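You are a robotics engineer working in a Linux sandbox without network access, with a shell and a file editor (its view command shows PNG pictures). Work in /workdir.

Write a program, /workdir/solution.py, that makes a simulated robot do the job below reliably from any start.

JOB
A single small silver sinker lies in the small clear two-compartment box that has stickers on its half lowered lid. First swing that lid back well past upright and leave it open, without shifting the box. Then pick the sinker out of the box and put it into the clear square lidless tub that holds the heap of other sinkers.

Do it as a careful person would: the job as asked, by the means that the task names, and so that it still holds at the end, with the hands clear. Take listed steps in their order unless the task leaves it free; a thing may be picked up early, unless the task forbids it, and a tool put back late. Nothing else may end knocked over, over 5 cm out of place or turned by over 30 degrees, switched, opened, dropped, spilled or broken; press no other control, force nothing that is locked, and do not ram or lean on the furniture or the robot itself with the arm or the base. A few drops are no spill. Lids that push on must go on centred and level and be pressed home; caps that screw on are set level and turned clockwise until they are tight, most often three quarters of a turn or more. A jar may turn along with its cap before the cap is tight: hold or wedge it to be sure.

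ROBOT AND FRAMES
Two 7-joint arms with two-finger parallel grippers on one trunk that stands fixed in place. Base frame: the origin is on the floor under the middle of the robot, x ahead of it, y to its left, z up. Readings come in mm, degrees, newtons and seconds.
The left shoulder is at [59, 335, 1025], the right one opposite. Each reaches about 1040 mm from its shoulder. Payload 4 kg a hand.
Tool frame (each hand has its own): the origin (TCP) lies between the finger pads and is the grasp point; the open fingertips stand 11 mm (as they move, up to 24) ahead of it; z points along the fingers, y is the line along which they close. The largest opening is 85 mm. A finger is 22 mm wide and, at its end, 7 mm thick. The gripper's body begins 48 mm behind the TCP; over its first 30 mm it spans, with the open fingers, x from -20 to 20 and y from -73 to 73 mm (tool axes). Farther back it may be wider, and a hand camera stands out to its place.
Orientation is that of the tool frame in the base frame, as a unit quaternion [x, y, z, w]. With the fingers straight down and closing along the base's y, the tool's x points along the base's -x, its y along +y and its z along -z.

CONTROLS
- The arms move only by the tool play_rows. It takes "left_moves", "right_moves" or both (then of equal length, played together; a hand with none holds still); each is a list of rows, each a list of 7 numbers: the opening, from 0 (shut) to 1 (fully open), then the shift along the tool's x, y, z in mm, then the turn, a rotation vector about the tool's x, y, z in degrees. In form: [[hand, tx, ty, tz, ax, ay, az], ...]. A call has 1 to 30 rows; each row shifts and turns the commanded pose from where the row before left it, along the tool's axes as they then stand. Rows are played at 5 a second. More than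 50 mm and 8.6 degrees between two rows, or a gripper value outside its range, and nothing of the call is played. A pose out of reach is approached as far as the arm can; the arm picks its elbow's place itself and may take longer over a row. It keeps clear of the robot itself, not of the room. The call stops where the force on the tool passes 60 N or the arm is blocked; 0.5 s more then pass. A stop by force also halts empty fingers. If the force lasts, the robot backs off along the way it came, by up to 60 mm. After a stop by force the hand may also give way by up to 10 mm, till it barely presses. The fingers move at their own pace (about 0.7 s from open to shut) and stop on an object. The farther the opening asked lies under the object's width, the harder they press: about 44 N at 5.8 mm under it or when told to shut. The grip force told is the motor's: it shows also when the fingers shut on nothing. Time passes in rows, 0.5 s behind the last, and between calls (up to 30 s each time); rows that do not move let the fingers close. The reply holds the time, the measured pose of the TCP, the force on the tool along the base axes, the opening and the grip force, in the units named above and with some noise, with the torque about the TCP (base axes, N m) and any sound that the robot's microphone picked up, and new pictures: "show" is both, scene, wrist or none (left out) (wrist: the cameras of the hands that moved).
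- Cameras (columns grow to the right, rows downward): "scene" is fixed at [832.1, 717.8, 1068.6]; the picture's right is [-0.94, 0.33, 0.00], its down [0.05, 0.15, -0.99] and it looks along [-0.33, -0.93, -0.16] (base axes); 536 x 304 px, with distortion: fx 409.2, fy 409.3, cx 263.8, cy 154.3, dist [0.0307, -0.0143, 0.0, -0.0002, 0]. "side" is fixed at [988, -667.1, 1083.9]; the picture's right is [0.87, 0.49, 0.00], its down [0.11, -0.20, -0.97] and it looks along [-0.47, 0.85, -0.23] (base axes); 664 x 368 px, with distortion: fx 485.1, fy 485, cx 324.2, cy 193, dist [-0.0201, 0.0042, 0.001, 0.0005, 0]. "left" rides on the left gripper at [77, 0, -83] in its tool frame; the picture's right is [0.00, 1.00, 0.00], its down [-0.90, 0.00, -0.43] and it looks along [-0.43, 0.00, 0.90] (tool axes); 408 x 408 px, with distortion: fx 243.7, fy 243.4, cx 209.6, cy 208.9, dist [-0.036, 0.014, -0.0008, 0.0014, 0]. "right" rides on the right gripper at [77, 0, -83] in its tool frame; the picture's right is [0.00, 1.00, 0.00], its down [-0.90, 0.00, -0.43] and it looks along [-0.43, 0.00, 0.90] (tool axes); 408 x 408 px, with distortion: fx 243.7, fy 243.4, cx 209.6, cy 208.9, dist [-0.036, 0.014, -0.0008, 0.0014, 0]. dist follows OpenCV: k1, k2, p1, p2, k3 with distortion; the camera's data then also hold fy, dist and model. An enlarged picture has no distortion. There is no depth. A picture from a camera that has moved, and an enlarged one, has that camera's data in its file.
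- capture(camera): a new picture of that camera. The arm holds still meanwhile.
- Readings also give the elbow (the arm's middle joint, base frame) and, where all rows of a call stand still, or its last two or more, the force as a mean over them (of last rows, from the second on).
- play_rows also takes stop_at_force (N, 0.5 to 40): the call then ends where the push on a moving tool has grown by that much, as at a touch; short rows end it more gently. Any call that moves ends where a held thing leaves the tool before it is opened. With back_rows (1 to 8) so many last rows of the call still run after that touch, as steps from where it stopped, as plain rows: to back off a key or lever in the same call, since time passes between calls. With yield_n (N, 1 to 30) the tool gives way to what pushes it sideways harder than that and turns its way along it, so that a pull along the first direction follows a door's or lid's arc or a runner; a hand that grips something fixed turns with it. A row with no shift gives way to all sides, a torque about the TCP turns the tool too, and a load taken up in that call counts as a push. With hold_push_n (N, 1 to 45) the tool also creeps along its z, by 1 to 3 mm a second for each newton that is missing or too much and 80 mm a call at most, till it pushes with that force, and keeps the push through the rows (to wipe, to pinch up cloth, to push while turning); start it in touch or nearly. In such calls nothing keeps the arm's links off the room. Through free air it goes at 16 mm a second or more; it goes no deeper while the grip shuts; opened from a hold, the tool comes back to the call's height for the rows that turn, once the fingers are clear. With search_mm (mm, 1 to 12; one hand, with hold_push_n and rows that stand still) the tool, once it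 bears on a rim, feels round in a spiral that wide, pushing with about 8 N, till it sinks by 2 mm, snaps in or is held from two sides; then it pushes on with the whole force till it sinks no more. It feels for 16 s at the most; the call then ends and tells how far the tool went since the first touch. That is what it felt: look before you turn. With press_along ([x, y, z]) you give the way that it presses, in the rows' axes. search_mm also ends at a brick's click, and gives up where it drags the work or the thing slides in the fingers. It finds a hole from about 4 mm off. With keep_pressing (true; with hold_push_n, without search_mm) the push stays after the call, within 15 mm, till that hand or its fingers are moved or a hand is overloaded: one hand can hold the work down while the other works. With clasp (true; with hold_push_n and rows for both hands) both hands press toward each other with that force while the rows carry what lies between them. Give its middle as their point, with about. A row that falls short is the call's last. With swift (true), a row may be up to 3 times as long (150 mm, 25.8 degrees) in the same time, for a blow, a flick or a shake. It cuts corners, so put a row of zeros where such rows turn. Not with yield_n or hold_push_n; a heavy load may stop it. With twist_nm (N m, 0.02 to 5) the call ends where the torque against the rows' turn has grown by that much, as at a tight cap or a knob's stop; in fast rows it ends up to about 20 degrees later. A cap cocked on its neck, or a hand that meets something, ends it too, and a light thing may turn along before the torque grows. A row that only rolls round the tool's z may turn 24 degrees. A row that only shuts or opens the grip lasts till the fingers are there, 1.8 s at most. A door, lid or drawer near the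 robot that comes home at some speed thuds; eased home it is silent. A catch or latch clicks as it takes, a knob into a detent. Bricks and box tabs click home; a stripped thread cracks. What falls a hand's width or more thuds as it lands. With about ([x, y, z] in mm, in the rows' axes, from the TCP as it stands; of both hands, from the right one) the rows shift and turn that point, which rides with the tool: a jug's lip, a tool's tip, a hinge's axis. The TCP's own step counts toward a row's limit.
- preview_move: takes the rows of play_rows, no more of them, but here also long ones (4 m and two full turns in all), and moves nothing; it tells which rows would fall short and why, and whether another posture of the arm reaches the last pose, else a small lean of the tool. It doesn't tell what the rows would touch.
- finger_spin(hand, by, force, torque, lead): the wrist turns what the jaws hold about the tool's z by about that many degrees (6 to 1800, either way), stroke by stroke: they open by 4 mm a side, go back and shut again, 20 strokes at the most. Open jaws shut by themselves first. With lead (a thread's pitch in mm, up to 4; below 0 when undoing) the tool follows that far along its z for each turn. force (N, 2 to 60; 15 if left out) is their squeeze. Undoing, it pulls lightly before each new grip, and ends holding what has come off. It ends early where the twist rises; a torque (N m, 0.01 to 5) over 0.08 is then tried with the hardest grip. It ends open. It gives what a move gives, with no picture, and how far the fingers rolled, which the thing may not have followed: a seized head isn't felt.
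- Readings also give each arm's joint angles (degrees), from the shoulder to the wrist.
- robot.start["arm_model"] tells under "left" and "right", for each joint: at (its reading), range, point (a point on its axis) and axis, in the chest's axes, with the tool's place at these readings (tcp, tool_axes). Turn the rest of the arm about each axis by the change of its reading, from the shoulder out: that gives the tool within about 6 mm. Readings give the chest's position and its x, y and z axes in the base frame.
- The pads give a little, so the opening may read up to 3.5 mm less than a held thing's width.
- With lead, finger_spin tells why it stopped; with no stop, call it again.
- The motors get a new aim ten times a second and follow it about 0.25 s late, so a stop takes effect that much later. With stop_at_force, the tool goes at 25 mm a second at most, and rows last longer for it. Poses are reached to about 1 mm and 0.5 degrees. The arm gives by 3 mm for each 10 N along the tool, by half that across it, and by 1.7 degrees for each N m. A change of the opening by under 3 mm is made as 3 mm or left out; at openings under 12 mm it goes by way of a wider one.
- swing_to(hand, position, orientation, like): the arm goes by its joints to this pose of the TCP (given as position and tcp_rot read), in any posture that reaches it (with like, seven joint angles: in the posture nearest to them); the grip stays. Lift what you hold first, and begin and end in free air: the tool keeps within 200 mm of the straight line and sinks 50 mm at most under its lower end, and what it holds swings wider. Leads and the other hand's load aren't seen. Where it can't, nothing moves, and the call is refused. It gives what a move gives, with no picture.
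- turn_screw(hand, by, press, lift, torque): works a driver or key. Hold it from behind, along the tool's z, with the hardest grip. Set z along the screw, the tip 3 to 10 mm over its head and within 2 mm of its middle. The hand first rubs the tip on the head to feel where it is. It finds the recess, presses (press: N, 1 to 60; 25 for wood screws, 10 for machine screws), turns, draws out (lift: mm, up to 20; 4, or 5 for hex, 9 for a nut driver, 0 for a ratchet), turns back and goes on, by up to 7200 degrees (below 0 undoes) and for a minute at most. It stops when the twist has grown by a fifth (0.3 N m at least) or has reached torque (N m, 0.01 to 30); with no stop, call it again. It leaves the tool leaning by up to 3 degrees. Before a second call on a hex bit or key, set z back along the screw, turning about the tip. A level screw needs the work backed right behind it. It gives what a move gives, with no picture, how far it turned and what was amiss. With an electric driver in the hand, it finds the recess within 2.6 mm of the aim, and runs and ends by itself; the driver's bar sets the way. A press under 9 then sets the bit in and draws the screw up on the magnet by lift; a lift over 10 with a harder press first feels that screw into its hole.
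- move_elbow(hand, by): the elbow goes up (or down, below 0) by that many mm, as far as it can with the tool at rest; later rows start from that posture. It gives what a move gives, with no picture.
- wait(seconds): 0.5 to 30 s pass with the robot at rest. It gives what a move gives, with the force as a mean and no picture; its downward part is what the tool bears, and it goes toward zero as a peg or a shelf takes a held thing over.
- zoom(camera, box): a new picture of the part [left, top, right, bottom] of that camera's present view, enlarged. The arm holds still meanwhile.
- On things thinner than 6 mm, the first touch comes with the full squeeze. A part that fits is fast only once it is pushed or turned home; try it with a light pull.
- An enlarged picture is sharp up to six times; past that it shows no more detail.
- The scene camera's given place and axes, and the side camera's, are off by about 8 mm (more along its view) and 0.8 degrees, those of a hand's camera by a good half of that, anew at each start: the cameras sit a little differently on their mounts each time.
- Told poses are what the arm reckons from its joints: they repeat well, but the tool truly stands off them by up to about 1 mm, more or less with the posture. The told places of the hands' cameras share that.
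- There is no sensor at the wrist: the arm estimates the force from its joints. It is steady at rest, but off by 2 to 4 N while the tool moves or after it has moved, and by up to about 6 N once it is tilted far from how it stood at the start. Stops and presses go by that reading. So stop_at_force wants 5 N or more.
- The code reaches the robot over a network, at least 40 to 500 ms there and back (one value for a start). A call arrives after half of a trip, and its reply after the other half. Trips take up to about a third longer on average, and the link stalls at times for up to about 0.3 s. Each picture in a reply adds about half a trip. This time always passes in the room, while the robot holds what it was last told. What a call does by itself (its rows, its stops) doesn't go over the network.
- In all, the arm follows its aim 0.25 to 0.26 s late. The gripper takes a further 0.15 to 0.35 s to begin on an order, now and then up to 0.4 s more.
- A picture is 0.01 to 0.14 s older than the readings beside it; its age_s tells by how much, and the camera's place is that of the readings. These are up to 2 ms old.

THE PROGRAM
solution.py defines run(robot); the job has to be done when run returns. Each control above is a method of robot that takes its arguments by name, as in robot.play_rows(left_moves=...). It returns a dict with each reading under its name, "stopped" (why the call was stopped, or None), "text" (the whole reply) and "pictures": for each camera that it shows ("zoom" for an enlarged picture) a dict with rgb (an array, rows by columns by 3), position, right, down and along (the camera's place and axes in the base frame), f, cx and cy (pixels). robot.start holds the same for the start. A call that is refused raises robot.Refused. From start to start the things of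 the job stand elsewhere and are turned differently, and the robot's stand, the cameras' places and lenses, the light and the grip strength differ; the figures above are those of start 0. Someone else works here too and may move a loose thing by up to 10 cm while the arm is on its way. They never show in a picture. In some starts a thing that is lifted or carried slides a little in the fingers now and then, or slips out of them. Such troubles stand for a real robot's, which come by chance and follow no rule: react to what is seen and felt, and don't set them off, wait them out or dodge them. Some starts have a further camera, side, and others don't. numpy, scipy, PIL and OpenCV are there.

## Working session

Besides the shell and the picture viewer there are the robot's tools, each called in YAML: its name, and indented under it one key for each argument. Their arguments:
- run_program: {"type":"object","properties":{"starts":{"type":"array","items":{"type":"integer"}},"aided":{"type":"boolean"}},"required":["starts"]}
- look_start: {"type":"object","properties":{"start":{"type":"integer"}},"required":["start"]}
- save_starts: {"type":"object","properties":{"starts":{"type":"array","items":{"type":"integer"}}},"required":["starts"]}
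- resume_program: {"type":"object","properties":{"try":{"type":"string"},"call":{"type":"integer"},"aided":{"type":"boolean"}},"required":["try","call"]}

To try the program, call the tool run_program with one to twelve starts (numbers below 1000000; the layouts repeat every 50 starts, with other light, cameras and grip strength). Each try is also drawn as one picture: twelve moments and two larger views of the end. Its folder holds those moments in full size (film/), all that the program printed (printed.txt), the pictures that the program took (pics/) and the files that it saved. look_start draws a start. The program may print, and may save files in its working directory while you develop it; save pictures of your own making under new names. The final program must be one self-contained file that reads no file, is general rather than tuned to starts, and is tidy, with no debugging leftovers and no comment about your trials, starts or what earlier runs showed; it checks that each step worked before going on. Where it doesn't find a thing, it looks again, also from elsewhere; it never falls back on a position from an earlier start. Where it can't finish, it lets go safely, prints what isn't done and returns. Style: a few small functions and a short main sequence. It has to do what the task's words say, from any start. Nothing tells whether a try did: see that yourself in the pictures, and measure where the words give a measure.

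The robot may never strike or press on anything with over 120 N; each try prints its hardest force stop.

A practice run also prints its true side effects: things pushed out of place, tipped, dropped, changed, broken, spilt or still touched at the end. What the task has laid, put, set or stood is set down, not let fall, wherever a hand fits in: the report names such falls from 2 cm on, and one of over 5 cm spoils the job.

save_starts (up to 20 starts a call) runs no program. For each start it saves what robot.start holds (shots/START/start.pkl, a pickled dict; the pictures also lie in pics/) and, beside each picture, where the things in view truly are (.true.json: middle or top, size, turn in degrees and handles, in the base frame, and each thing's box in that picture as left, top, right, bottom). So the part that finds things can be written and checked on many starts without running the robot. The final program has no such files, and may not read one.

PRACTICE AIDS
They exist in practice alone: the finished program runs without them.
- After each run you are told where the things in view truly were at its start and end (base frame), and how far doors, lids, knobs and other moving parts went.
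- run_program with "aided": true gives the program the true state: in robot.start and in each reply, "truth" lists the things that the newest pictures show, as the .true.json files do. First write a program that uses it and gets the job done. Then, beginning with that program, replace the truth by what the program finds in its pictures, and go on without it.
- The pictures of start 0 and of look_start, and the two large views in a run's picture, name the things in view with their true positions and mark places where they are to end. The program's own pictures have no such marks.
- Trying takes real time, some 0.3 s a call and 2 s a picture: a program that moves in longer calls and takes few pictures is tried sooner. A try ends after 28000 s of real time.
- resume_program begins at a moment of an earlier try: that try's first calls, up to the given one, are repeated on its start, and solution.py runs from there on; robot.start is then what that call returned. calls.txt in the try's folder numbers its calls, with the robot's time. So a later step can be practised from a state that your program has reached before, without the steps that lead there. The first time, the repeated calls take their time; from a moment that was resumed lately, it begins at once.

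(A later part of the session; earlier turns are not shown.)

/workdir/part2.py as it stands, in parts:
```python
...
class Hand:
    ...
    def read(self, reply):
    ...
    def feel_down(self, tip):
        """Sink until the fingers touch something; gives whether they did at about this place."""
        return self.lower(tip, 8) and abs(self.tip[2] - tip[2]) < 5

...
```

resume_program:
  try: "035_start304"
  call: 17

```text
start 304: the program ran to its end; ended at 119 s after 53 calls; force stops 0; side effects: box left is still touched; picture: runs/036_start304/film.png
truly, at the start (base frame, mm): labelled sorting box lid middle [817.0, 70.0, 826.0], turned to 44.9 degrees (shut 0.0, open 182.0); spare sinker middle [800.0, 37.0, 767.0], turned -90.0 degrees; sinker tub middle [705.0, -271.0, 778.0], turned -163.0 degrees; sinker middle [674.0, -233.0, 767.0], turned -81.0 degrees; sinker middle [670.0, -246.0, 767.0], turned -180.0 degrees; sinker middle [670.0, -259.0, 767.0], turned -2.0 degrees; sinker middle [686.0, -233.0, 767.0], turned -11.0 degrees; sinker middle [692.0, -222.0, 767.0], turned -134.0 degrees; sinker middle [687.0, -254.0, 767.0], turned -166.0 degrees; sinker middle [680.0, -267.0, 767.0], turned 6.0 degrees; sinker middle [693.0, -242.0, 767.0], turned 11.0 degrees; sinker middle [675.0, -278.0, 767.0], turned 179.0 degrees; sinker middle [701.0, -228.0, 767.0], turned 71.0 degrees; sinker middle [694.0, -264.0, 767.0], turned -71.0 degrees; sinker middle [707.0, -239.0, 767.0], turned -134.0 degrees; sinker middle [714.0, -226.0, 767.0], turned 123.0 degrees
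truly, at the end (base frame, mm): labelled sorting box lid middle [818.0, 70.0, 826.0], turned to 44.8 degrees (shut 0.0, open 182.0); spare sinker middle [801.0, 37.0, 767.0], turned -90.0 degrees; sinker tub middle [705.0, -271.0, 778.0], turned -163.0 degrees; labelled sorting box middle [800.0, 70.0, 775.0], turned -90.0 degrees; white bottle cap middle [990.0, -50.0, 766.0], turned -90.0 degrees; sinker middle [692.0, -222.0, 767.0], turned -134.0 degrees; mobile phone middle [936.0, -156.0, 764.0], turned -84.0 degrees; sinker middle [686.0, -233.0, 767.0], turned -11.0 degrees; sinker middle [707.0, -239.0, 767.0], turned -134.0 degrees; sinker middle [674.0, -233.0, 767.0], turned -81.0 degrees; sinker middle [693.0, -242.0, 767.0], turned 11.0 degrees; sinker middle [734.0, -250.0, 767.0], turned 19.0 degrees; sinker middle [670.0, -246.0, 767.0], turned -180.0 degrees; sinker middle [737.0, -259.0, 767.0], turned 26.0 degrees; sinker middle [748.0, -262.0, 767.0], turned 74.0 degrees; sinker middle [687.0, -254.0, 767.0], turned -166.0 degrees
truly, parts that move: labelled sorting box lid turns from 0 (shut) to 182 (open) degrees: 44.9 at the start, 44.8 to 44.9 on the way, 44.8 at the end
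[756.63081738  34.14618962 804.05300825] [-0.6, -0.8, 0.5] [-11.5, 84.4, -81.6, 68.1, 77.0, 39.5, 6.9]
touched None [757.4797202   34.5462585  789.31372853] [0.7, -0.7, 5.5] [-11.5, 85.6, -80.6, 68.3, 77.6, 37.6, 7.0]
  up [756.09559674  33.10707765 797.94770076] [0.1, -0.5, -0.9]
touched stopped in row 10 (right hand): the force on the tool changed by as much as was asked; the commanded pose now lies on the row's line, as far along as the tool got [756.66735635  34.84962044 789.55638793] [0.8, -1.6, 1.5] [-11.3, 85.7, -81.2, 67.8, 77.3, 38.8, 7.3]
  up [756.11484653  33.45078255 803.633062  ] [1.1, -0.5, 0.0]
touched stopped in row 14 (right hand): the force on the tool changed by as much as was asked; the commanded pose now lies on the row's line, as far along as the tool got [757.36814329  35.11734252 789.65077525] [-0.1, -0.9, 0.6] [-11.2, 85.1, -80.2, 68.0, 77.1, 38.0, 7.1]
  up [756.58666391  33.19335944 803.54164683] [0.5, -0.8, -0.4]
1 [756.3  35.2 803.7] [0.3, -1.7, -0.2] 67.7
2 [756.8  33.9 801.7] [1.0, -0.7, -0.2] 68.2
3 [756.5  34.2 801. ] [0.1, -1.1, -0.8] 67.8
4 [756.4  34.3 800.1] [0.3, -1.7, -0.5] 67.8
5 [756.3  34.2 798.9] [0.5, -1.5, 0.4] 67.9
6 [756.9  33.6 798.3] [0.9, -0.3, -0.3] 68.2
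7 [756.7  34.1 797.2] [-0.2, -0.9, 1.0] 67.8
8 [756.4  33.8 796.1] [0.7, -0.2, 0.6] 67.8
9 [757.1  35.  795.4] [0.5, -1.9, -0.6] 68.1
10 [756.2  33.9 793.2] [0.9, 0.0, -0.4] 67.9
11 [756.2  33.9 793.2] [0.9, 0.1, -0.5] 67.9
12 [757.1  34.  792.2] [0.4, -0.7, -0.4] 68.2
13 [756.5  34.3 790.9] [0.3, -0.7, 0.4] 67.9
14 [756.6  34.4 790. ] [0.9, -1.2, 0.3] 67.9
15 [756.6  34.4 789.7] [0.4, -0.2, 2.5] 67.9
16 [756.8  34.5 789.6] [0.1, -0.7, 3.9] 68.4
17 [756.8  34.2 789.5] [1.2, -0.5, 5.3] 67.9
18 [757.   34.2 789.2] [-0.3, -1.0, 9.5] 68.1
19 [757.5  34.1 789.1] [-1.3, -1.6, 13.9] 68.1
20 [757.9  34.3 789. ] [-0.6, -2.0, 19.1] 68.6
```

```bash
cd /workdir && sed -i 's/return self.lower(tip, 8) and abs/return self.lower(tip, 12) and abs/' part2.py && grep -n 'lower(tip, 12)' part2.py && cat part1.py part2.py devlog.py > solution.py
```

```text
96:        return self.lower(tip, 12) and abs(self.tip[2] - tip[2]) < 5
```

run_program:
  starts: [304,1002,1005,1008,1011,1013,1016,1019,1022,1025,1028,1031]

```text
start 304: the program ran to its end; ended at 156 s after 68 calls; force stops 0; side effects: none; picture: runs/037_start304/film.png
truly, at the start (base frame, mm): labelled sorting box lid middle [817.0, 70.0, 826.0], turned to 44.9 degrees (shut 0.0, open 182.0); spare sinker middle [800.0, 37.0, 767.0], turned -90.0 degrees; sinker tub middle [705.0, -271.0, 778.0], turned -163.0 degrees; sinker middle [674.0, -233.0, 767.0], turned -81.0 degrees; sinker middle [670.0, -246.0, 767.0], turned -180.0 degrees; sinker middle [670.0, -259.0, 767.0], turned -2.0 degrees; sinker middle [686.0, -233.0, 767.0], turned -11.0 degrees; sinker middle [692.0, -222.0, 767.0], turned -134.0 degrees; sinker middle [687.0, -254.0, 767.0], turned -166.0 degrees; sinker middle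 [680.0, -267.0, 767.0], turned 6.0 degrees; sinker middle [693.0, -242.0, 767.0], turned 11.0 degrees; sinker middle [675.0, -278.0, 767.0], turned 179.0 degrees; sinker middle [701.0, -228.0, 767.0], turned 71.0 degrees; sinker middle [694.0, -264.0, 767.0], turned -71.0 degrees; sinker middle [707.0, -239.0, 767.0], turned -134.0 degrees; sinker middle [714.0, -226.0, 767.0], turned 123.0 degrees
truly, at the end (base frame, mm): labelled sorting box lid middle [889.0, 69.0, 802.0], turned to 158.2 degrees (shut 0.0, open 182.0); spare sinker middle [702.0, -275.0, 767.0], turned 158.0 degrees; sinker tub middle [705.0, -271.0, 778.0], turned -163.0 degrees; sinker middle [675.0, -278.0, 767.0], turned 179.0 degrees; sinker middle [670.0, -259.0, 767.0], turned -2.0 degrees; sinker middle [670.0, -246.0, 767.0], turned -180.0 degrees; sinker middle [680.0, -267.0, 767.0], turned 6.0 degrees; sinker middle [686.0, -286.0, 767.0], turned 3.0 degrees; sinker middle [691.0, -295.0, 767.0], turned 30.0 degrees; sinker middle [674.0, -233.0, 767.0], turned -81.0 degrees; sinker middle [698.0, -301.0, 767.0], turned 50.0 degrees; sinker middle [687.0, -254.0, 767.0], turned -166.0 degrees; sinker middle [694.0, -264.0, 767.0], turned -72.0 degrees; sinker middle [686.0, -233.0, 767.0], turned -11.0 degrees; sinker middle [693.0, -242.0, 767.0], turned 11.0 degrees; sinker middle [707.0, -283.0, 767.0], turned -176.0 degrees
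truly, parts that move: labelled sorting box lid turns from 0 (shut) to 182 (open) degrees: 44.9 at the start, 44.9 to 158.2 on the way, 158.2 at the end; pliers handle turns from 0 (shut) to 28 (open) degrees: 0 at the start, 0 to 0 on the way, 0 at the end; swivel box lid turns from 0 (shut) to 182 (open) degrees: -0 at the start, -0 to -0 on the way, -0 at the end

start 1002: the program ran to its end; ended at 174 s after 68 calls; force stops 0; side effects: none; picture: runs/037_start1002/film.png
truly, at the start (base frame, mm): labelled sorting box lid middle [767.0, 120.0, 826.0], turned to 44.9 degrees (shut 0.0, open 182.0); spare sinker middle [750.0, 87.0, 767.0], turned -90.0 degrees; sinker tub middle [679.0, -137.0, 778.0], turned 140.0 degrees; sinker middle [646.0, -168.0, 767.0], turned 129.0 degrees; sinker middle [657.0, -175.0, 767.0], turned -149.0 degrees; sinker middle [650.0, -148.0, 767.0], turned -7.0 degrees; sinker middle [656.0, -161.0, 767.0], turned -69.0 degrees; sinker middle [651.0, -139.0, 767.0], turned -27.0 degrees; sinker middle [656.0, -129.0, 767.0], turned -54.0 degrees; sinker middle [671.0, -164.0, 767.0], turned 153.0 degrees; sinker middle [668.0, -155.0, 767.0], turned -22.0 degrees; sinker middle [657.0, -116.0, 767.0], turned 123.0 degrees; sinker middle [671.0, -144.0, 767.0], turned 126.0 degrees; sinker middle [683.0, -184.0, 767.0], turned 13.0 degrees; sinker middle [683.0, -172.0, 767.0], turned 36.0 degrees; sinker middle [683.0, -152.0, 767.0], turned 42.0 degrees
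truly, at the end (base frame, mm): labelled sorting box lid middle [838.0, 120.0, 803.0], turned to 157.5 degrees (shut 0.0, open 182.0); spare sinker middle [675.0, -142.0, 767.0], turned -65.0 degrees; sinker tub middle [679.0, -137.0, 778.0], turned 140.0 degrees; sinker middle [646.0, -168.0, 767.0], turned 129.0 degrees; sinker middle [657.0, -175.0, 767.0], turned -149.0 degrees; sinker middle [664.0, -184.0, 767.0], turned 179.0 degrees; sinker middle [656.0, -161.0, 767.0], turned -69.0 degrees; sinker middle [650.0, -148.0, 767.0], turned -7.0 degrees; sinker middle [683.0, -184.0, 767.0], turned 13.0 degrees; sinker middle [671.0, -164.0, 767.0], turned 153.0 degrees; sinker middle [651.0, -139.0, 767.0], turned -27.0 degrees; sinker middle [668.0, -155.0, 767.0], turned -22.0 degrees; sinker middle [683.0, -172.0, 767.0], turned 36.0 degrees; sinker middle [668.0, -146.0, 767.0], turned 130.0 degrees; sinker middle [698.0, -183.0, 767.0], turned 28.0 degrees; sinker middle [656.0, -129.0, 767.0], turned -54.0 degrees
truly, parts that move: labelled sorting box lid turns from 0 (shut) to 182 (open) degrees: 44.9 at the start, 44.8 to 157.5 on the way, 157.5 at the end; pliers handle turns from 0 (shut) to 28 (open) degrees: 0 at the start, 0 to 0 on the way, 0 at the end

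start 1005: the program ran to its end; ended at 165 s after 68 calls; force stops 0; side effects: none; picture: runs/037_start1005/film.png
truly, at the start (base frame, mm): labelled sorting box lid middle [817.0, 70.0, 826.0], turned to 44.9 degrees (shut 0.0, open 182.0); spare sinker middle [800.0, 37.0, 767.0], turned -90.0 degrees; sinker tub middle [713.0, -207.0, 778.0], turned -110.0 degrees; sinker middle [663.0, -208.0, 767.0], turned -28.0 degrees; sinker middle [672.0, -220.0, 767.0], turned -127.0 degrees; sinker middle [667.0, -187.0, 767.0], turned -81.0 degrees; sinker middle [671.0, -199.0, 767.0], turned 41.0 degrees; sinker middle [682.0, -228.0, 767.0], turned 50.0 degrees; sinker middle [677.0, -184.0, 767.0], turned 123.0 degrees; sinker middle [683.0, -199.0, 767.0], turned 64.0 degrees; sinker middle [689.0, -211.0, 767.0], turned -114.0 degrees; sinker middle [695.0, -225.0, 767.0], turned 58.0 degrees; sinker middle [683.0, -173.0, 767.0], turned 175.0 degrees; sinker middle [689.0, -186.0, 767.0], turned -82.0 degrees; sinker middle [700.0, -235.0, 767.0], turned -128.0 degrees; sinker middle [701.0, -212.0, 767.0], turned -19.0 degrees
truly, at the end (base frame, mm): labelled sorting box lid middle [890.0, 70.0, 801.0], turned to 160.0 degrees (shut 0.0, open 182.0); spare sinker middle [709.0, -221.0, 767.0], turned 101.0 degrees; sinker tub middle [713.0, -207.0, 778.0], turned -110.0 degrees; sinker middle [663.0, -208.0, 767.0], turned -28.0 degrees; sinker middle [672.0, -220.0, 767.0], turned -127.0 degrees; sinker middle [682.0, -228.0, 767.0], turned 50.0 degrees; sinker middle [671.0, -199.0, 767.0], turned 41.0 degrees; sinker middle [667.0, -187.0, 767.0], turned -81.0 degrees; sinker middle [695.0, -225.0, 767.0], turned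 58.0 degrees; sinker middle [700.0, -235.0, 767.0], turned -128.0 degrees; sinker middle [689.0, -211.0, 767.0], turned -114.0 degrees; sinker middle [683.0, -199.0, 767.0], turned 64.0 degrees; sinker middle [677.0, -184.0, 767.0], turned 123.0 degrees; sinker middle [701.0, -212.0, 767.0], turned -19.0 degrees; sinker middle [713.0, -233.0, 767.0], turned 47.0 degrees; sinker middle [689.0, -186.0, 767.0], turned -82.0 degrees
truly, parts that move: labelled sorting box lid turns from 0 (shut) to 182 (open) degrees: 44.9 at the start, 44.8 to 160 on the way, 160 at the end; pliers handle turns from 0 (shut) to 28 (open) degrees: 0 at the start, 0 to 0 on the way, 0 at the end

start 1008: the program ran to its end; ended at 146 s after 69 calls; force stops 0; side effects: none; picture: runs/037_start1008/film.png
truly, at the start (base frame, mm): labelled sorting box lid middle [717.0, 120.0, 826.0], turned to 44.9 degrees (shut 0.0, open 182.0); sinker tub middle [686.0, -157.0, 778.0], turned 16.0 degrees; sinker middle [645.0, -134.0, 767.0], turned -111.0 degrees; sinker middle [651.0, -155.0, 767.0], turned -23.0 degrees; sinker middle [655.0, -119.0, 767.0], turned 55.0 degrees; sinker middle [655.0, -140.0, 767.0], turned -88.0 degrees; sinker middle [653.0, -169.0, 767.0], turned -155.0 degrees; sinker middle [656.0, -178.0, 767.0], turned -162.0 degrees; sinker middle [667.0, -118.0, 767.0], turned 86.0 degrees; sinker middle [668.0, -135.0, 767.0], turned 28.0 degrees; sinker middle [671.0, -152.0, 767.0], turned -82.0 degrees; sinker middle [678.0, -112.0, 767.0], turned 5.0 degrees; sinker middle [677.0, -138.0, 767.0], turned -146.0 degrees; sinker middle [671.0, -187.0, 767.0], turned 84.0 degrees; sinker middle [685.0, -146.0, 767.0], turned 2.0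 degrees; sinker middle [685.0, -162.0, 767.0], turned -73.0 degrees
truly, at the end (base frame, mm): labelled sorting box lid middle [790.0, 119.0, 802.0], turned to 158.0 degrees (shut 0.0, open 182.0); spare sinker middle [686.0, -151.0, 767.0], turned 164.0 degrees; sinker tub middle [686.0, -157.0, 778.0], turned 16.0 degrees; sinker middle [661.0, -193.0, 767.0], turned -59.0 degrees; sinker middle [643.0, -166.0, 767.0], turned -107.0 degrees; sinker middle [656.0, -178.0, 767.0], turned -162.0 degrees; sinker middle [676.0, -202.0, 767.0], turned -58.0 degrees; sinker middle [653.0, -169.0, 767.0], turned -155.0 degrees; sinker middle [671.0, -187.0, 767.0], turned 84.0 degrees; sinker middle [637.0, -147.0, 767.0], turned -96.0 degrees; sinker middle [651.0, -155.0, 767.0], turned -23.0 degrees; sinker middle [689.0, -200.0, 767.0], turned -110.0 degrees; sinker middle [683.0, -189.0, 767.0], turned 45.0 degrees; sinker middle [665.0, -164.0, 767.0], turned -42.0 degrees; sinker middle [698.0, -206.0, 767.0], turned 45.0 degrees; sinker middle [679.0, -175.0, 767.0], turned 138.0 degrees
truly, parts that move: labelled sorting box lid turns from 0 (shut) to 182 (open) degrees: 44.9 at the start, 44.9 to 158 on the way, 158 at the end; pliers handle turns from 0 (shut) to 28 (open) degrees: 0 at the start, 0 to 0 on the way, 0 at the end; swivel box lid turns from 0 (shut) to 182 (open) degrees: -0 at the start, -0 to -0 on the way, -0 at the end; scale tare button slides from 0 (shut) to 2 (open) mm: -0 at the start, -0 to -0 on the way, -0 at the end

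start 1011: the program ran to its end; ended at 156 s after 68 calls; force stops 0; side effects: none; picture: runs/037_start1011/film.png
truly, at the start (base frame, mm): labelled sorting box lid middle [817.0, 120.0, 826.0], turned to 44.9 degrees (shut 0.0, open 182.0); spare sinker middle [800.0, 87.0, 767.0], turned -90.0 degrees; sinker tub middle [789.0, -73.0, 778.0], turned -3.0 degrees; sinker middle [745.0, -67.0, 767.0], turned -126.0 degrees; sinker middle [754.0, -98.0, 767.0], turned -79.0 degrees; sinker middle [754.0, -82.0, 767.0], turned 179.0 degrees; sinker middle [754.0, -73.0, 767.0], turned -174.0 degrees; sinker middle [746.0, -48.0, 767.0], turned -115.0 degrees; sinker middle [765.0, -112.0, 767.0], turned -78.0 degrees; sinker middle [765.0, -96.0, 767.0], turned 64.0 degrees; sinker middle [767.0, -73.0, 767.0], turned -61.0 degrees; sinker middle [777.0, -115.0, 767.0], turned -129.0 degrees; sinker middle [776.0, -102.0, 767.0], turned 26.0 degrees; sinker middle [758.0, -37.0, 767.0], turned -130.0 degrees; sinker middle [776.0, -88.0, 767.0], turned 118.0 degrees; sinker middle [765.0, -47.0, 767.0], turned -107.0 degrees
truly, at the end (base frame, mm): labelled sorting box lid middle [889.0, 120.0, 803.0], turned to 157.4 degrees (shut 0.0, open 182.0); spare sinker middle [787.0, -73.0, 767.0], turned -51.0 degrees; sinker tub middle [789.0, -73.0, 778.0], turned -3.0 degrees
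truly, parts that move: labelled sorting box lid turns from 0 (shut) to 182 (open) degrees: 44.9 at the start, 44.8 to 157.4 on the way, 157.4 at the end

start 1013: the program ran to its end; ended at 171 s after 69 calls; force stops 0; side effects: none; picture: runs/037_start1013/film.png
truly, at the start (base frame, mm): labelled sorting box lid middle [767.0, 70.0, 826.0], turned to 44.9 degrees (shut 0.0, open 182.0); spare sinker middle [750.0, 37.0, 767.0], turned -90.0 degrees; sinker tub middle [693.0, -263.0, 778.0], turned 177.0 degrees; sinker middle [662.0, -259.0, 767.0], turned 159.0 degrees; sinker middle [664.0, -239.0, 767.0], turned -22.0 degrees; sinker middle [670.0, -271.0, 767.0], turned -18.0 degrees; sinker middle [669.0, -228.0, 767.0], turned 160.0 degrees; sinker middle [671.0, -251.0, 767.0], turned -15.0 degrees; sinker middle [672.0, -281.0, 767.0], turned 10.0 degrees; sinker middle [676.0, -289.0, 767.0], turned 30.0 degrees; sinker middle [677.0, -216.0, 767.0], turned -101.0 degrees; sinker middle [682.0, -241.0, 767.0], turned 173.0 degrees; sinker middle [685.0, -253.0, 767.0], turned -92.0 degrees; sinker middle [689.0, -221.0, 767.0], turned -31.0 degrees; sinker middle [690.0, -274.0, 767.0], turned 162.0 degrees; sinker middle [688.0, -296.0, 767.0], turned -33.0 degrees
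truly, at the end (base frame, mm): labelled sorting box lid middle [840.0, 69.0, 803.0], turned to 156.6 degrees (shut 0.0, open 182.0); spare sinker middle [691.0, -267.0, 767.0], turned 152.0 degrees; sinker tub middle [693.0, -263.0, 778.0], turned 177.0 degrees; sinker middle [662.0, -259.0, 767.0], turned 159.0 degrees; sinker middle [672.0, -281.0, 767.0], turned 10.0 degrees; sinker middle [670.0, -271.0, 767.0], turned -18.0 degrees; sinker middle [676.0, -289.0, 767.0], turned 30.0 degrees; sinker middle [664.0, -239.0, 767.0], turned -22.0 degrees; sinker middle [685.0, -308.0, 767.0], turned 166.0 degrees; sinker middle [671.0, -251.0, 767.0], turned -15.0 degrees; sinker middle [688.0, -296.0, 767.0], turned -33.0 degrees; sinker middle [669.0, -228.0, 767.0], turned 160.0 degrees; sinker middle [690.0, -274.0, 767.0], turned 162.0 degrees; sinker middle [698.0, -307.0, 767.0], turned -113.0 degrees; sinker middle [685.0, -253.0, 767.0], turned -92.0 degrees; sinker middle [695.0, -284.0, 767.0], turned 14.0 degrees
truly, parts that move: labelled sorting box lid turns from 0 (shut) to 182 (open) degrees: 44.9 at the start, 44.9 to 156.6 on the way, 156.6 at the end

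start 1016: the program ran to its end; ended at 163 s after 68 calls; force stops 0; side effects: none; picture: runs/037_start1016/film.png
truly, at the start (base frame, mm): labelled sorting box lid middle [717.0, 70.0, 826.0], turned to 44.9 degrees (shut 0.0, open 182.0); spare sinker middle [700.0, 37.0, 767.0], turned -90.0 degrees; sinker tub middle [662.0, -119.0, 778.0], turned 172.0 degrees; sinker middle [632.0, -113.0, 767.0], turned 154.0 degrees; sinker middle [638.0, -125.0, 767.0], turned -22.0 degrees; sinker middle [639.0, -135.0, 767.0], turned 5.0 degrees; sinker middle [643.0, -143.0, 767.0], turned 25.0 degrees; sinker middle [635.0, -93.0, 767.0], turned -27.0 degrees; sinker middle [641.0, -105.0, 767.0], turned -19.0 degrees; sinker middle [651.0, -163.0, 767.0], turned 161.0 degrees; sinker middle [641.0, -82.0, 767.0], turned 155.0 degrees; sinker middle [654.0, -151.0, 767.0], turned -38.0 degrees; sinker middle [655.0, -108.0, 767.0], turned -96.0 degrees; sinker middle [659.0, -130.0, 767.0], turned 157.0 degrees; sinker middle [653.0, -96.0, 767.0], turned 169.0 degrees; sinker middle [662.0, -140.0, 767.0], turned 9.0 degrees
truly, at the end (base frame, mm): labelled sorting box lid middle [790.0, 70.0, 802.0], turned to 158.7 degrees (shut 0.0, open 182.0); spare sinker middle [661.0, -124.0, 767.0], turned -32.0 degrees; sinker tub middle [662.0, -119.0, 778.0], turned 172.0 degrees; sinker middle [651.0, -163.0, 767.0], turned 161.0 degrees; sinker middle [643.0, -143.0, 767.0], turned 25.0 degrees; sinker middle [663.0, -163.0, 767.0], turned -118.0 degrees; sinker middle [654.0, -151.0, 767.0], turned -38.0 degrees; sinker middle [639.0, -135.0, 767.0], turned 5.0 degrees; sinker middle [674.0, -167.0, 767.0], turned -149.0 degrees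; sinker middle [638.0, -125.0, 767.0], turned -22.0 degrees; sinker middle [662.0, -140.0, 767.0], turned 9.0 degrees; sinker middle [669.0, -147.0, 767.0], turned -176.0 degrees; sinker middle [632.0, -113.0, 767.0], turned 154.0 degrees; sinker middle [658.0, -132.0, 767.0], turned 159.0 degrees; sinker middle [690.0, -157.0, 767.0], turned 45.0 degrees; sinker middle [684.0, -147.0, 767.0], turned 68.0 degrees
truly, parts that move: labelled sorting box lid turns from 0 (shut) to 182 (open) degrees: 44.9 at the start, 44.8 to 158.7 on the way, 158.7 at the end

start 1019: the program ran to its end; ended at 138 s after 69 calls; force stops 0; side effects: none; picture: runs/037_start1019/film.png
truly, at the start (base frame, mm): labelled sorting box lid middle [717.0, 70.0, 826.0], turned to 44.9 degrees (shut 0.0, open 182.0); spare sinker middle [700.0, 37.0, 767.0], turned -90.0 degrees; sinker tub middle [669.0, -160.0, 778.0], turned 158.0 degrees; labelled sorting box middle [699.0, 70.0, 775.0], turned -90.0 degrees; sinker middle [643.0, -170.0, 767.0], turned -9.0 degrees; sinker middle [645.0, -179.0, 767.0], turned 10.0 degrees; sinker middle [641.0, -147.0, 767.0], turned 140.0 degrees; sinker middle [644.0, -160.0, 767.0], turned -37.0 degrees; sinker middle [654.0, -189.0, 767.0], turned -52.0 degrees; sinker middle [659.0, -203.0, 767.0], turned -132.0 degrees; sinker middle [665.0, -148.0, 767.0], turned -111.0 degrees; sinker middle [669.0, -209.0, 767.0], turned -163.0 degrees; sinker middle [666.0, -136.0, 767.0], turned 154.0 degrees; sinker middle [673.0, -156.0, 767.0], turned 68.0 degrees; sinker middle [677.0, -173.0, 767.0], turned 59.0 degrees; sinker middle [670.0, -111.0, 767.0], turned -120.0 degrees
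truly, at the end (base frame, mm): labelled sorting box lid middle [790.0, 70.0, 803.0], turned to 156.9 degrees (shut 0.0, open 182.0); spare sinker middle [662.0, -161.0, 767.0], turned -173.0 degrees; sinker tub middle [669.0, -160.0, 778.0], turned 158.0 degrees; sinker middle [647.0, -200.0, 767.0], turned 146.0 degrees; sinker middle [659.0, -203.0, 767.0], turned -132.0 degrees; sinker middle [645.0, -179.0, 767.0], turned 10.0 degrees; sinker middle [654.0, -189.0, 767.0], turned -52.0 degrees; sinker middle [669.0, -209.0, 767.0], turned -163.0 degrees; sinker middle [643.0, -170.0, 767.0], turned -9.0 degrees; sinker middle [669.0, -189.0, 767.0], turned 170.0 degrees; sinker middle [644.0, -160.0, 767.0], turned -37.0 degrees; sinker middle [664.0, -180.0, 767.0], turned -5.0 degrees; sinker middle [686.0, -204.0, 767.0], turned 30.0 degrees; sinker middle [663.0, -170.0, 767.0], turned 143.0 degrees; sinker middle [641.0, -147.0, 767.0], turned 140.0 degrees; sinker middle [683.0, -193.0, 767.0], turned 54.0 degrees
truly, parts that move: labelled sorting box lid turns from 0 (shut) to 182 (open) degrees: 44.9 at the start, 44.9 to 156.9 on the way, 156.9 at the end

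start 1022: the program ran to its end; ended at 153 s after 68 calls; force stops 0; side effects: none; picture: runs/037_start1022/film.png
truly, at the start (base frame, mm): labelled sorting box lid middle [767.0, 120.0, 826.0], turned to 44.9 degrees (shut 0.0, open 182.0); spare sinker middle [750.0, 87.0, 767.0], turned -90.0 degrees; sinker tub middle [658.0, -78.0, 778.0], turned -33.0 degrees; sinker middle [618.0, -101.0, 767.0], turned -107.0 degrees; sinker middle [615.0, -83.0, 767.0], turned -108.0 degrees; sinker middle [629.0, -119.0, 767.0], turned -4.0 degrees; sinker middle [627.0, -109.0, 767.0], turned -159.0 degrees; sinker middle [626.0, -86.0, 767.0], turned 35.0 degrees; sinker middle [632.0, -97.0, 767.0], turned -4.0 degrees; sinker middle [623.0, -69.0, 767.0], turned 149.0 degrees; sinker middle [641.0, -117.0, 767.0], turned 119.0 degrees; sinker middle [623.0, -51.0, 767.0], turned -156.0 degrees; sinker middle [628.0, -61.0, 767.0], turned 156.0 degrees; sinker middle [644.0, -106.0, 767.0], turned 142.0 degrees; sinker middle [640.0, -85.0, 767.0], turned 89.0 degrees; sinker middle [649.0, -127.0, 767.0], turned 50.0 degrees
truly, at the end (base frame, mm): labelled sorting box lid middle [840.0, 120.0, 802.0], turned to 158.7 degrees (shut 0.0, open 182.0); spare sinker middle [661.0, -73.0, 767.0], turned -61.0 degrees; sinker tub middle [658.0, -78.0, 778.0], turned -33.0 degrees; sinker middle [629.0, -119.0, 767.0], turned -4.0 degrees; sinker middle [649.0, -127.0, 767.0], turned 50.0 degrees; sinker middle [627.0, -109.0, 767.0], turned -159.0 degrees; sinker middle [618.0, -101.0, 767.0], turned -107.0 degrees; sinker middle [641.0, -117.0, 767.0], turned 119.0 degrees; sinker middle [662.0, -121.0, 767.0], turned -50.0 degrees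; sinker middle [644.0, -106.0, 767.0], turned 142.0 degrees; sinker middle [632.0, -97.0, 767.0], turned -4.0 degrees; sinker middle [615.0, -83.0, 767.0], turned -108.0 degrees; sinker middle [626.0, -86.0, 767.0], turned 35.0 degrees; sinker middle [657.0, -103.0, 767.0], turned -36.0 degrees; sinker middle [671.0, -113.0, 767.0], turned 128.0 degrees; sinker middle [640.0, -85.0, 767.0], turned 89.0 degrees
truly, parts that move: labelled sorting box lid turns from 0 (shut) to 182 (open) degrees: 44.9 at the start, 44.8 to 158.7 on the way, 158.7 at the end; pliers handle turns from 0 (shut) to 28 (open) degrees: 0 at the start, 0 to 0 on the way, 0 at the end

start 1025: the program ran to its end; ended at 159 s after 69 calls; force stops 0; side effects: none; picture: runs/037_start1025/film.png
truly, at the start (base frame, mm): labelled sorting box lid middle [767.0, 70.0, 826.0], turned to 44.9 degrees (shut 0.0, open 182.0); spare sinker middle [750.0, 37.0, 767.0], turned -90.0 degrees; sinker tub middle [763.0, -150.0, 778.0], turned -75.0 degrees; sinker middle [744.0, -120.0, 767.0], turned 107.0 degrees; labelled sorting box middle [749.0, 70.0, 775.0], turned -90.0 degrees; sinker middle [752.0, -117.0, 767.0], turned 114.0 degrees; sinker middle [755.0, -106.0, 767.0], turned 161.0 degrees; sinker middle [766.0, -115.0, 767.0], turned -115.0 degrees; sinker middle [774.0, -102.0, 767.0], turned 173.0 degrees; sinker middle [781.0, -119.0, 767.0], turned -180.0 degrees
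truly, at the end (base frame, mm): labelled sorting box lid middle [840.0, 69.0, 802.0], turned to 157.8 degrees (shut 0.0, open 182.0); spare sinker middle [768.0, -151.0, 767.0], turned -134.0 degrees; sinker tub middle [763.0, -150.0, 778.0], turned -75.0 degrees; sinker middle [723.0, -179.0, 767.0], turned 7.0 degrees; sinker middle [714.0, -160.0, 767.0], turned -46.0 degrees; sinker middle [724.0, -167.0, 767.0], turned 76.0 degrees; sinker middle [737.0, -184.0, 767.0], turned -92.0 degrees; sinker middle [720.0, -152.0, 767.0], turned 158.0 degrees; sinker middle [734.0, -161.0, 767.0], turned 99.0 degrees; sinker middle [718.0, -139.0, 767.0], turned -150.0 degrees; sinker middle [749.0, -185.0, 767.0], turned 85.0 degrees; sinker middle [731.0, -146.0, 767.0], turned -47.0 degrees; sinker middle [745.0, -167.0, 767.0], turned -79.0 degrees; sinker middle [758.0, -175.0, 767.0], turned 93.0 degrees; sinker middle [734.0, -134.0, 767.0], turned -8.0 degrees; sinker middle [728.0, -124.0, 767.0], turned -151.0 degrees
truly, parts that move: labelled sorting box lid turns from 0 (shut) to 182 (open) degrees: 44.9 at the start, 44.9 to 157.8 on the way, 157.8 at the end; pliers handle turns from 0 (shut) to 28 (open) degrees: 0 at the start, 0 to 0 on the way, 0 at the end; swivel box lid turns from 0 (shut) to 182 (open) degrees: -0 at the start, -0 to -0 on the way, -0 at the end

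start 1028: the program ran to its end; ended at 164 s after 69 calls; force stops 0; side effects: none; picture: runs/037_start1028/film.png
truly, at the start (base frame, mm): labelled sorting box lid middle [767.0, 20.0, 826.0], turned to 44.9 degrees (shut 0.0, open 182.0); sinker tub middle [658.0, -346.0, 778.0], turned 159.0 degrees; sinker middle [630.0, -333.0, 767.0], turned 141.0 degrees; sinker middle [638.0, -314.0, 767.0], turned -41.0 degrees; sinker middle [633.0, -346.0, 767.0], turned -36.0 degrees; sinker middle [646.0, -305.0, 767.0], turned 142.0 degrees; sinker middle [641.0, -328.0, 767.0], turned -33.0 degrees; sinker middle [632.0, -356.0, 767.0], turned -9.0 degrees; sinker middle [634.0, -365.0, 767.0], turned 11.0 degrees; sinker middle [658.0, -297.0, 767.0], turned -119.0 degrees; sinker middle [654.0, -322.0, 767.0], turned 155.0 degrees; sinker middle [654.0, -334.0, 767.0], turned -110.0 degrees; sinker middle [667.0, -305.0, 767.0], turned -50.0 degrees; sinker middle [652.0, -356.0, 767.0], turned 144.0 degrees; sinker middle [643.0, -376.0, 767.0], turned -51.0 degrees; sinker middle [637.0, -386.0, 767.0], turned 147.0 degrees
truly, at the end (base frame, mm): labelled sorting box lid middle [840.0, 20.0, 802.0], turned to 158.3 degrees (shut 0.0, open 182.0); spare sinker middle [656.0, -350.0, 767.0], turned 128.0 degrees; sinker tub middle [658.0, -346.0, 778.0], turned 159.0 degrees; sinker middle [630.0, -333.0, 767.0], turned 141.0 degrees; sinker middle [632.0, -356.0, 767.0], turned -9.0 degrees; sinker middle [633.0, -346.0, 767.0], turned -36.0 degrees; sinker middle [634.0, -365.0, 767.0], turned 11.0 degrees; sinker middle [638.0, -314.0, 767.0], turned -41.0 degrees; sinker middle [641.0, -328.0, 767.0], turned -33.0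 degrees; sinker middle [637.0, -386.0, 767.0], turned 147.0 degrees; sinker middle [643.0, -376.0, 767.0], turned -51.0 degrees; sinker middle [646.0, -305.0, 767.0], turned 142.0 degrees; sinker middle [651.0, -357.0, 767.0], turned 144.0 degrees; sinker middle [654.0, -334.0, 767.0], turned -110.0 degrees; sinker middle [654.0, -322.0, 767.0], turned 155.0 degrees; sinker middle [653.0, -366.0, 767.0], turned -4.0 degrees
truly, parts that move: labelled sorting box lid turns from 0 (shut) to 182 (open) degrees: 44.9 at the start, 44.9 to 158.3 on the way, 158.3 at the end; pliers handle turns from 0 (shut) to 28 (open) degrees: 0 at the start, 0 to 0 on the way, 0 at the end

start 1031: the program ran to its end; ended at 154 s after 69 calls; force stops 0; side effects: none; picture: runs/037_start1031/film.png
truly, at the start (base frame, mm): labelled sorting box lid middle [717.0, 70.0, 826.0], turned to 44.9 degrees (shut 0.0, open 182.0); spare sinker middle [700.0, 37.0, 767.0], turned -90.0 degrees; sinker tub middle [668.0, -129.0, 778.0], turned -166.0 degrees; labelled sorting box middle [699.0, 70.0, 775.0], turned -90.0 degrees; sinker middle [633.0, -115.0, 767.0], turned -5.0 degrees; sinker middle [634.0, -102.0, 767.0], turned 177.0 degrees; sinker middle [638.0, -135.0, 767.0], turned 176.0 degrees; sinker middle [643.0, -124.0, 767.0], turned 3.0 degrees; sinker middle [639.0, -89.0, 767.0], turned -84.0 degrees; sinker middle [648.0, -143.0, 767.0], turned 0.0 degrees; sinker middle [651.0, -111.0, 767.0], turned -169.0 degrees; sinker middle [653.0, -152.0, 767.0], turned 27.0 degrees; sinker middle [651.0, -90.0, 767.0], turned -14.0 degrees; sinker middle [657.0, -122.0, 767.0], turned -75.0 degrees; sinker middle [659.0, -159.0, 767.0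], turned 47.0 degrees; sinker middle [658.0, -100.0, 767.0], turned 8.0 degrees
truly, at the end (base frame, mm): labelled sorting box lid middle [789.0, 70.0, 804.0], turned to 156.3 degrees (shut 0.0, open 182.0); spare sinker middle [669.0, -131.0, 767.0], turned -168.0 degrees; sinker tub middle [668.0, -129.0, 778.0], turned -166.0 degrees; sinker middle [653.0, -152.0, 767.0], turned 27.0 degrees; sinker middle [659.0, -159.0, 767.0], turned 47.0 degrees; sinker middle [674.0, -174.0, 767.0], turned -177.0 degrees; sinker middle [638.0, -135.0, 767.0], turned 176.0 degrees; sinker middle [648.0, -143.0, 767.0], turned 0.0 degrees; sinker middle [673.0, -162.0, 767.0], turned -16.0 degrees; sinker middle [686.0, -169.0, 767.0], turned -96.0 degrees; sinker middle [643.0, -124.0, 767.0], turned 3.0 degrees; sinker middle [633.0, -115.0, 767.0], turned -5.0 degrees; sinker middle [669.0, -142.0, 767.0], turned -179.0 degrees; sinker middle [676.0, -148.0, 767.0], turned 31.0 degrees; sinker middle [697.0, -169.0, 767.0], turned -127.0 degrees; sinker middle [685.0, -152.0, 767.0], turned -154.0 degrees
truly, parts that move: labelled sorting box lid turns from 0 (shut) to 182 (open) degrees: 44.9 at the start, 44.9 to 156.3 on the way, 156.3 at the end
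```

```bash
cd /workdir && cat part1.py part2.py > solution.py && python -c "import ast;ast.parse(open('solution.py').read())" && wc -l solution.py && grep -n -i -E 'open\(|pickle|truth|start [0-9]|trial|debug|TODO|print\(' solution.py
```

```text
810 solution.py
803:        print("Done: the lid is open and the sinker is in the tub.")
805:        print("Not done:", why)
810:            print(f"The {hand.name} hand is not clear:", why)
```

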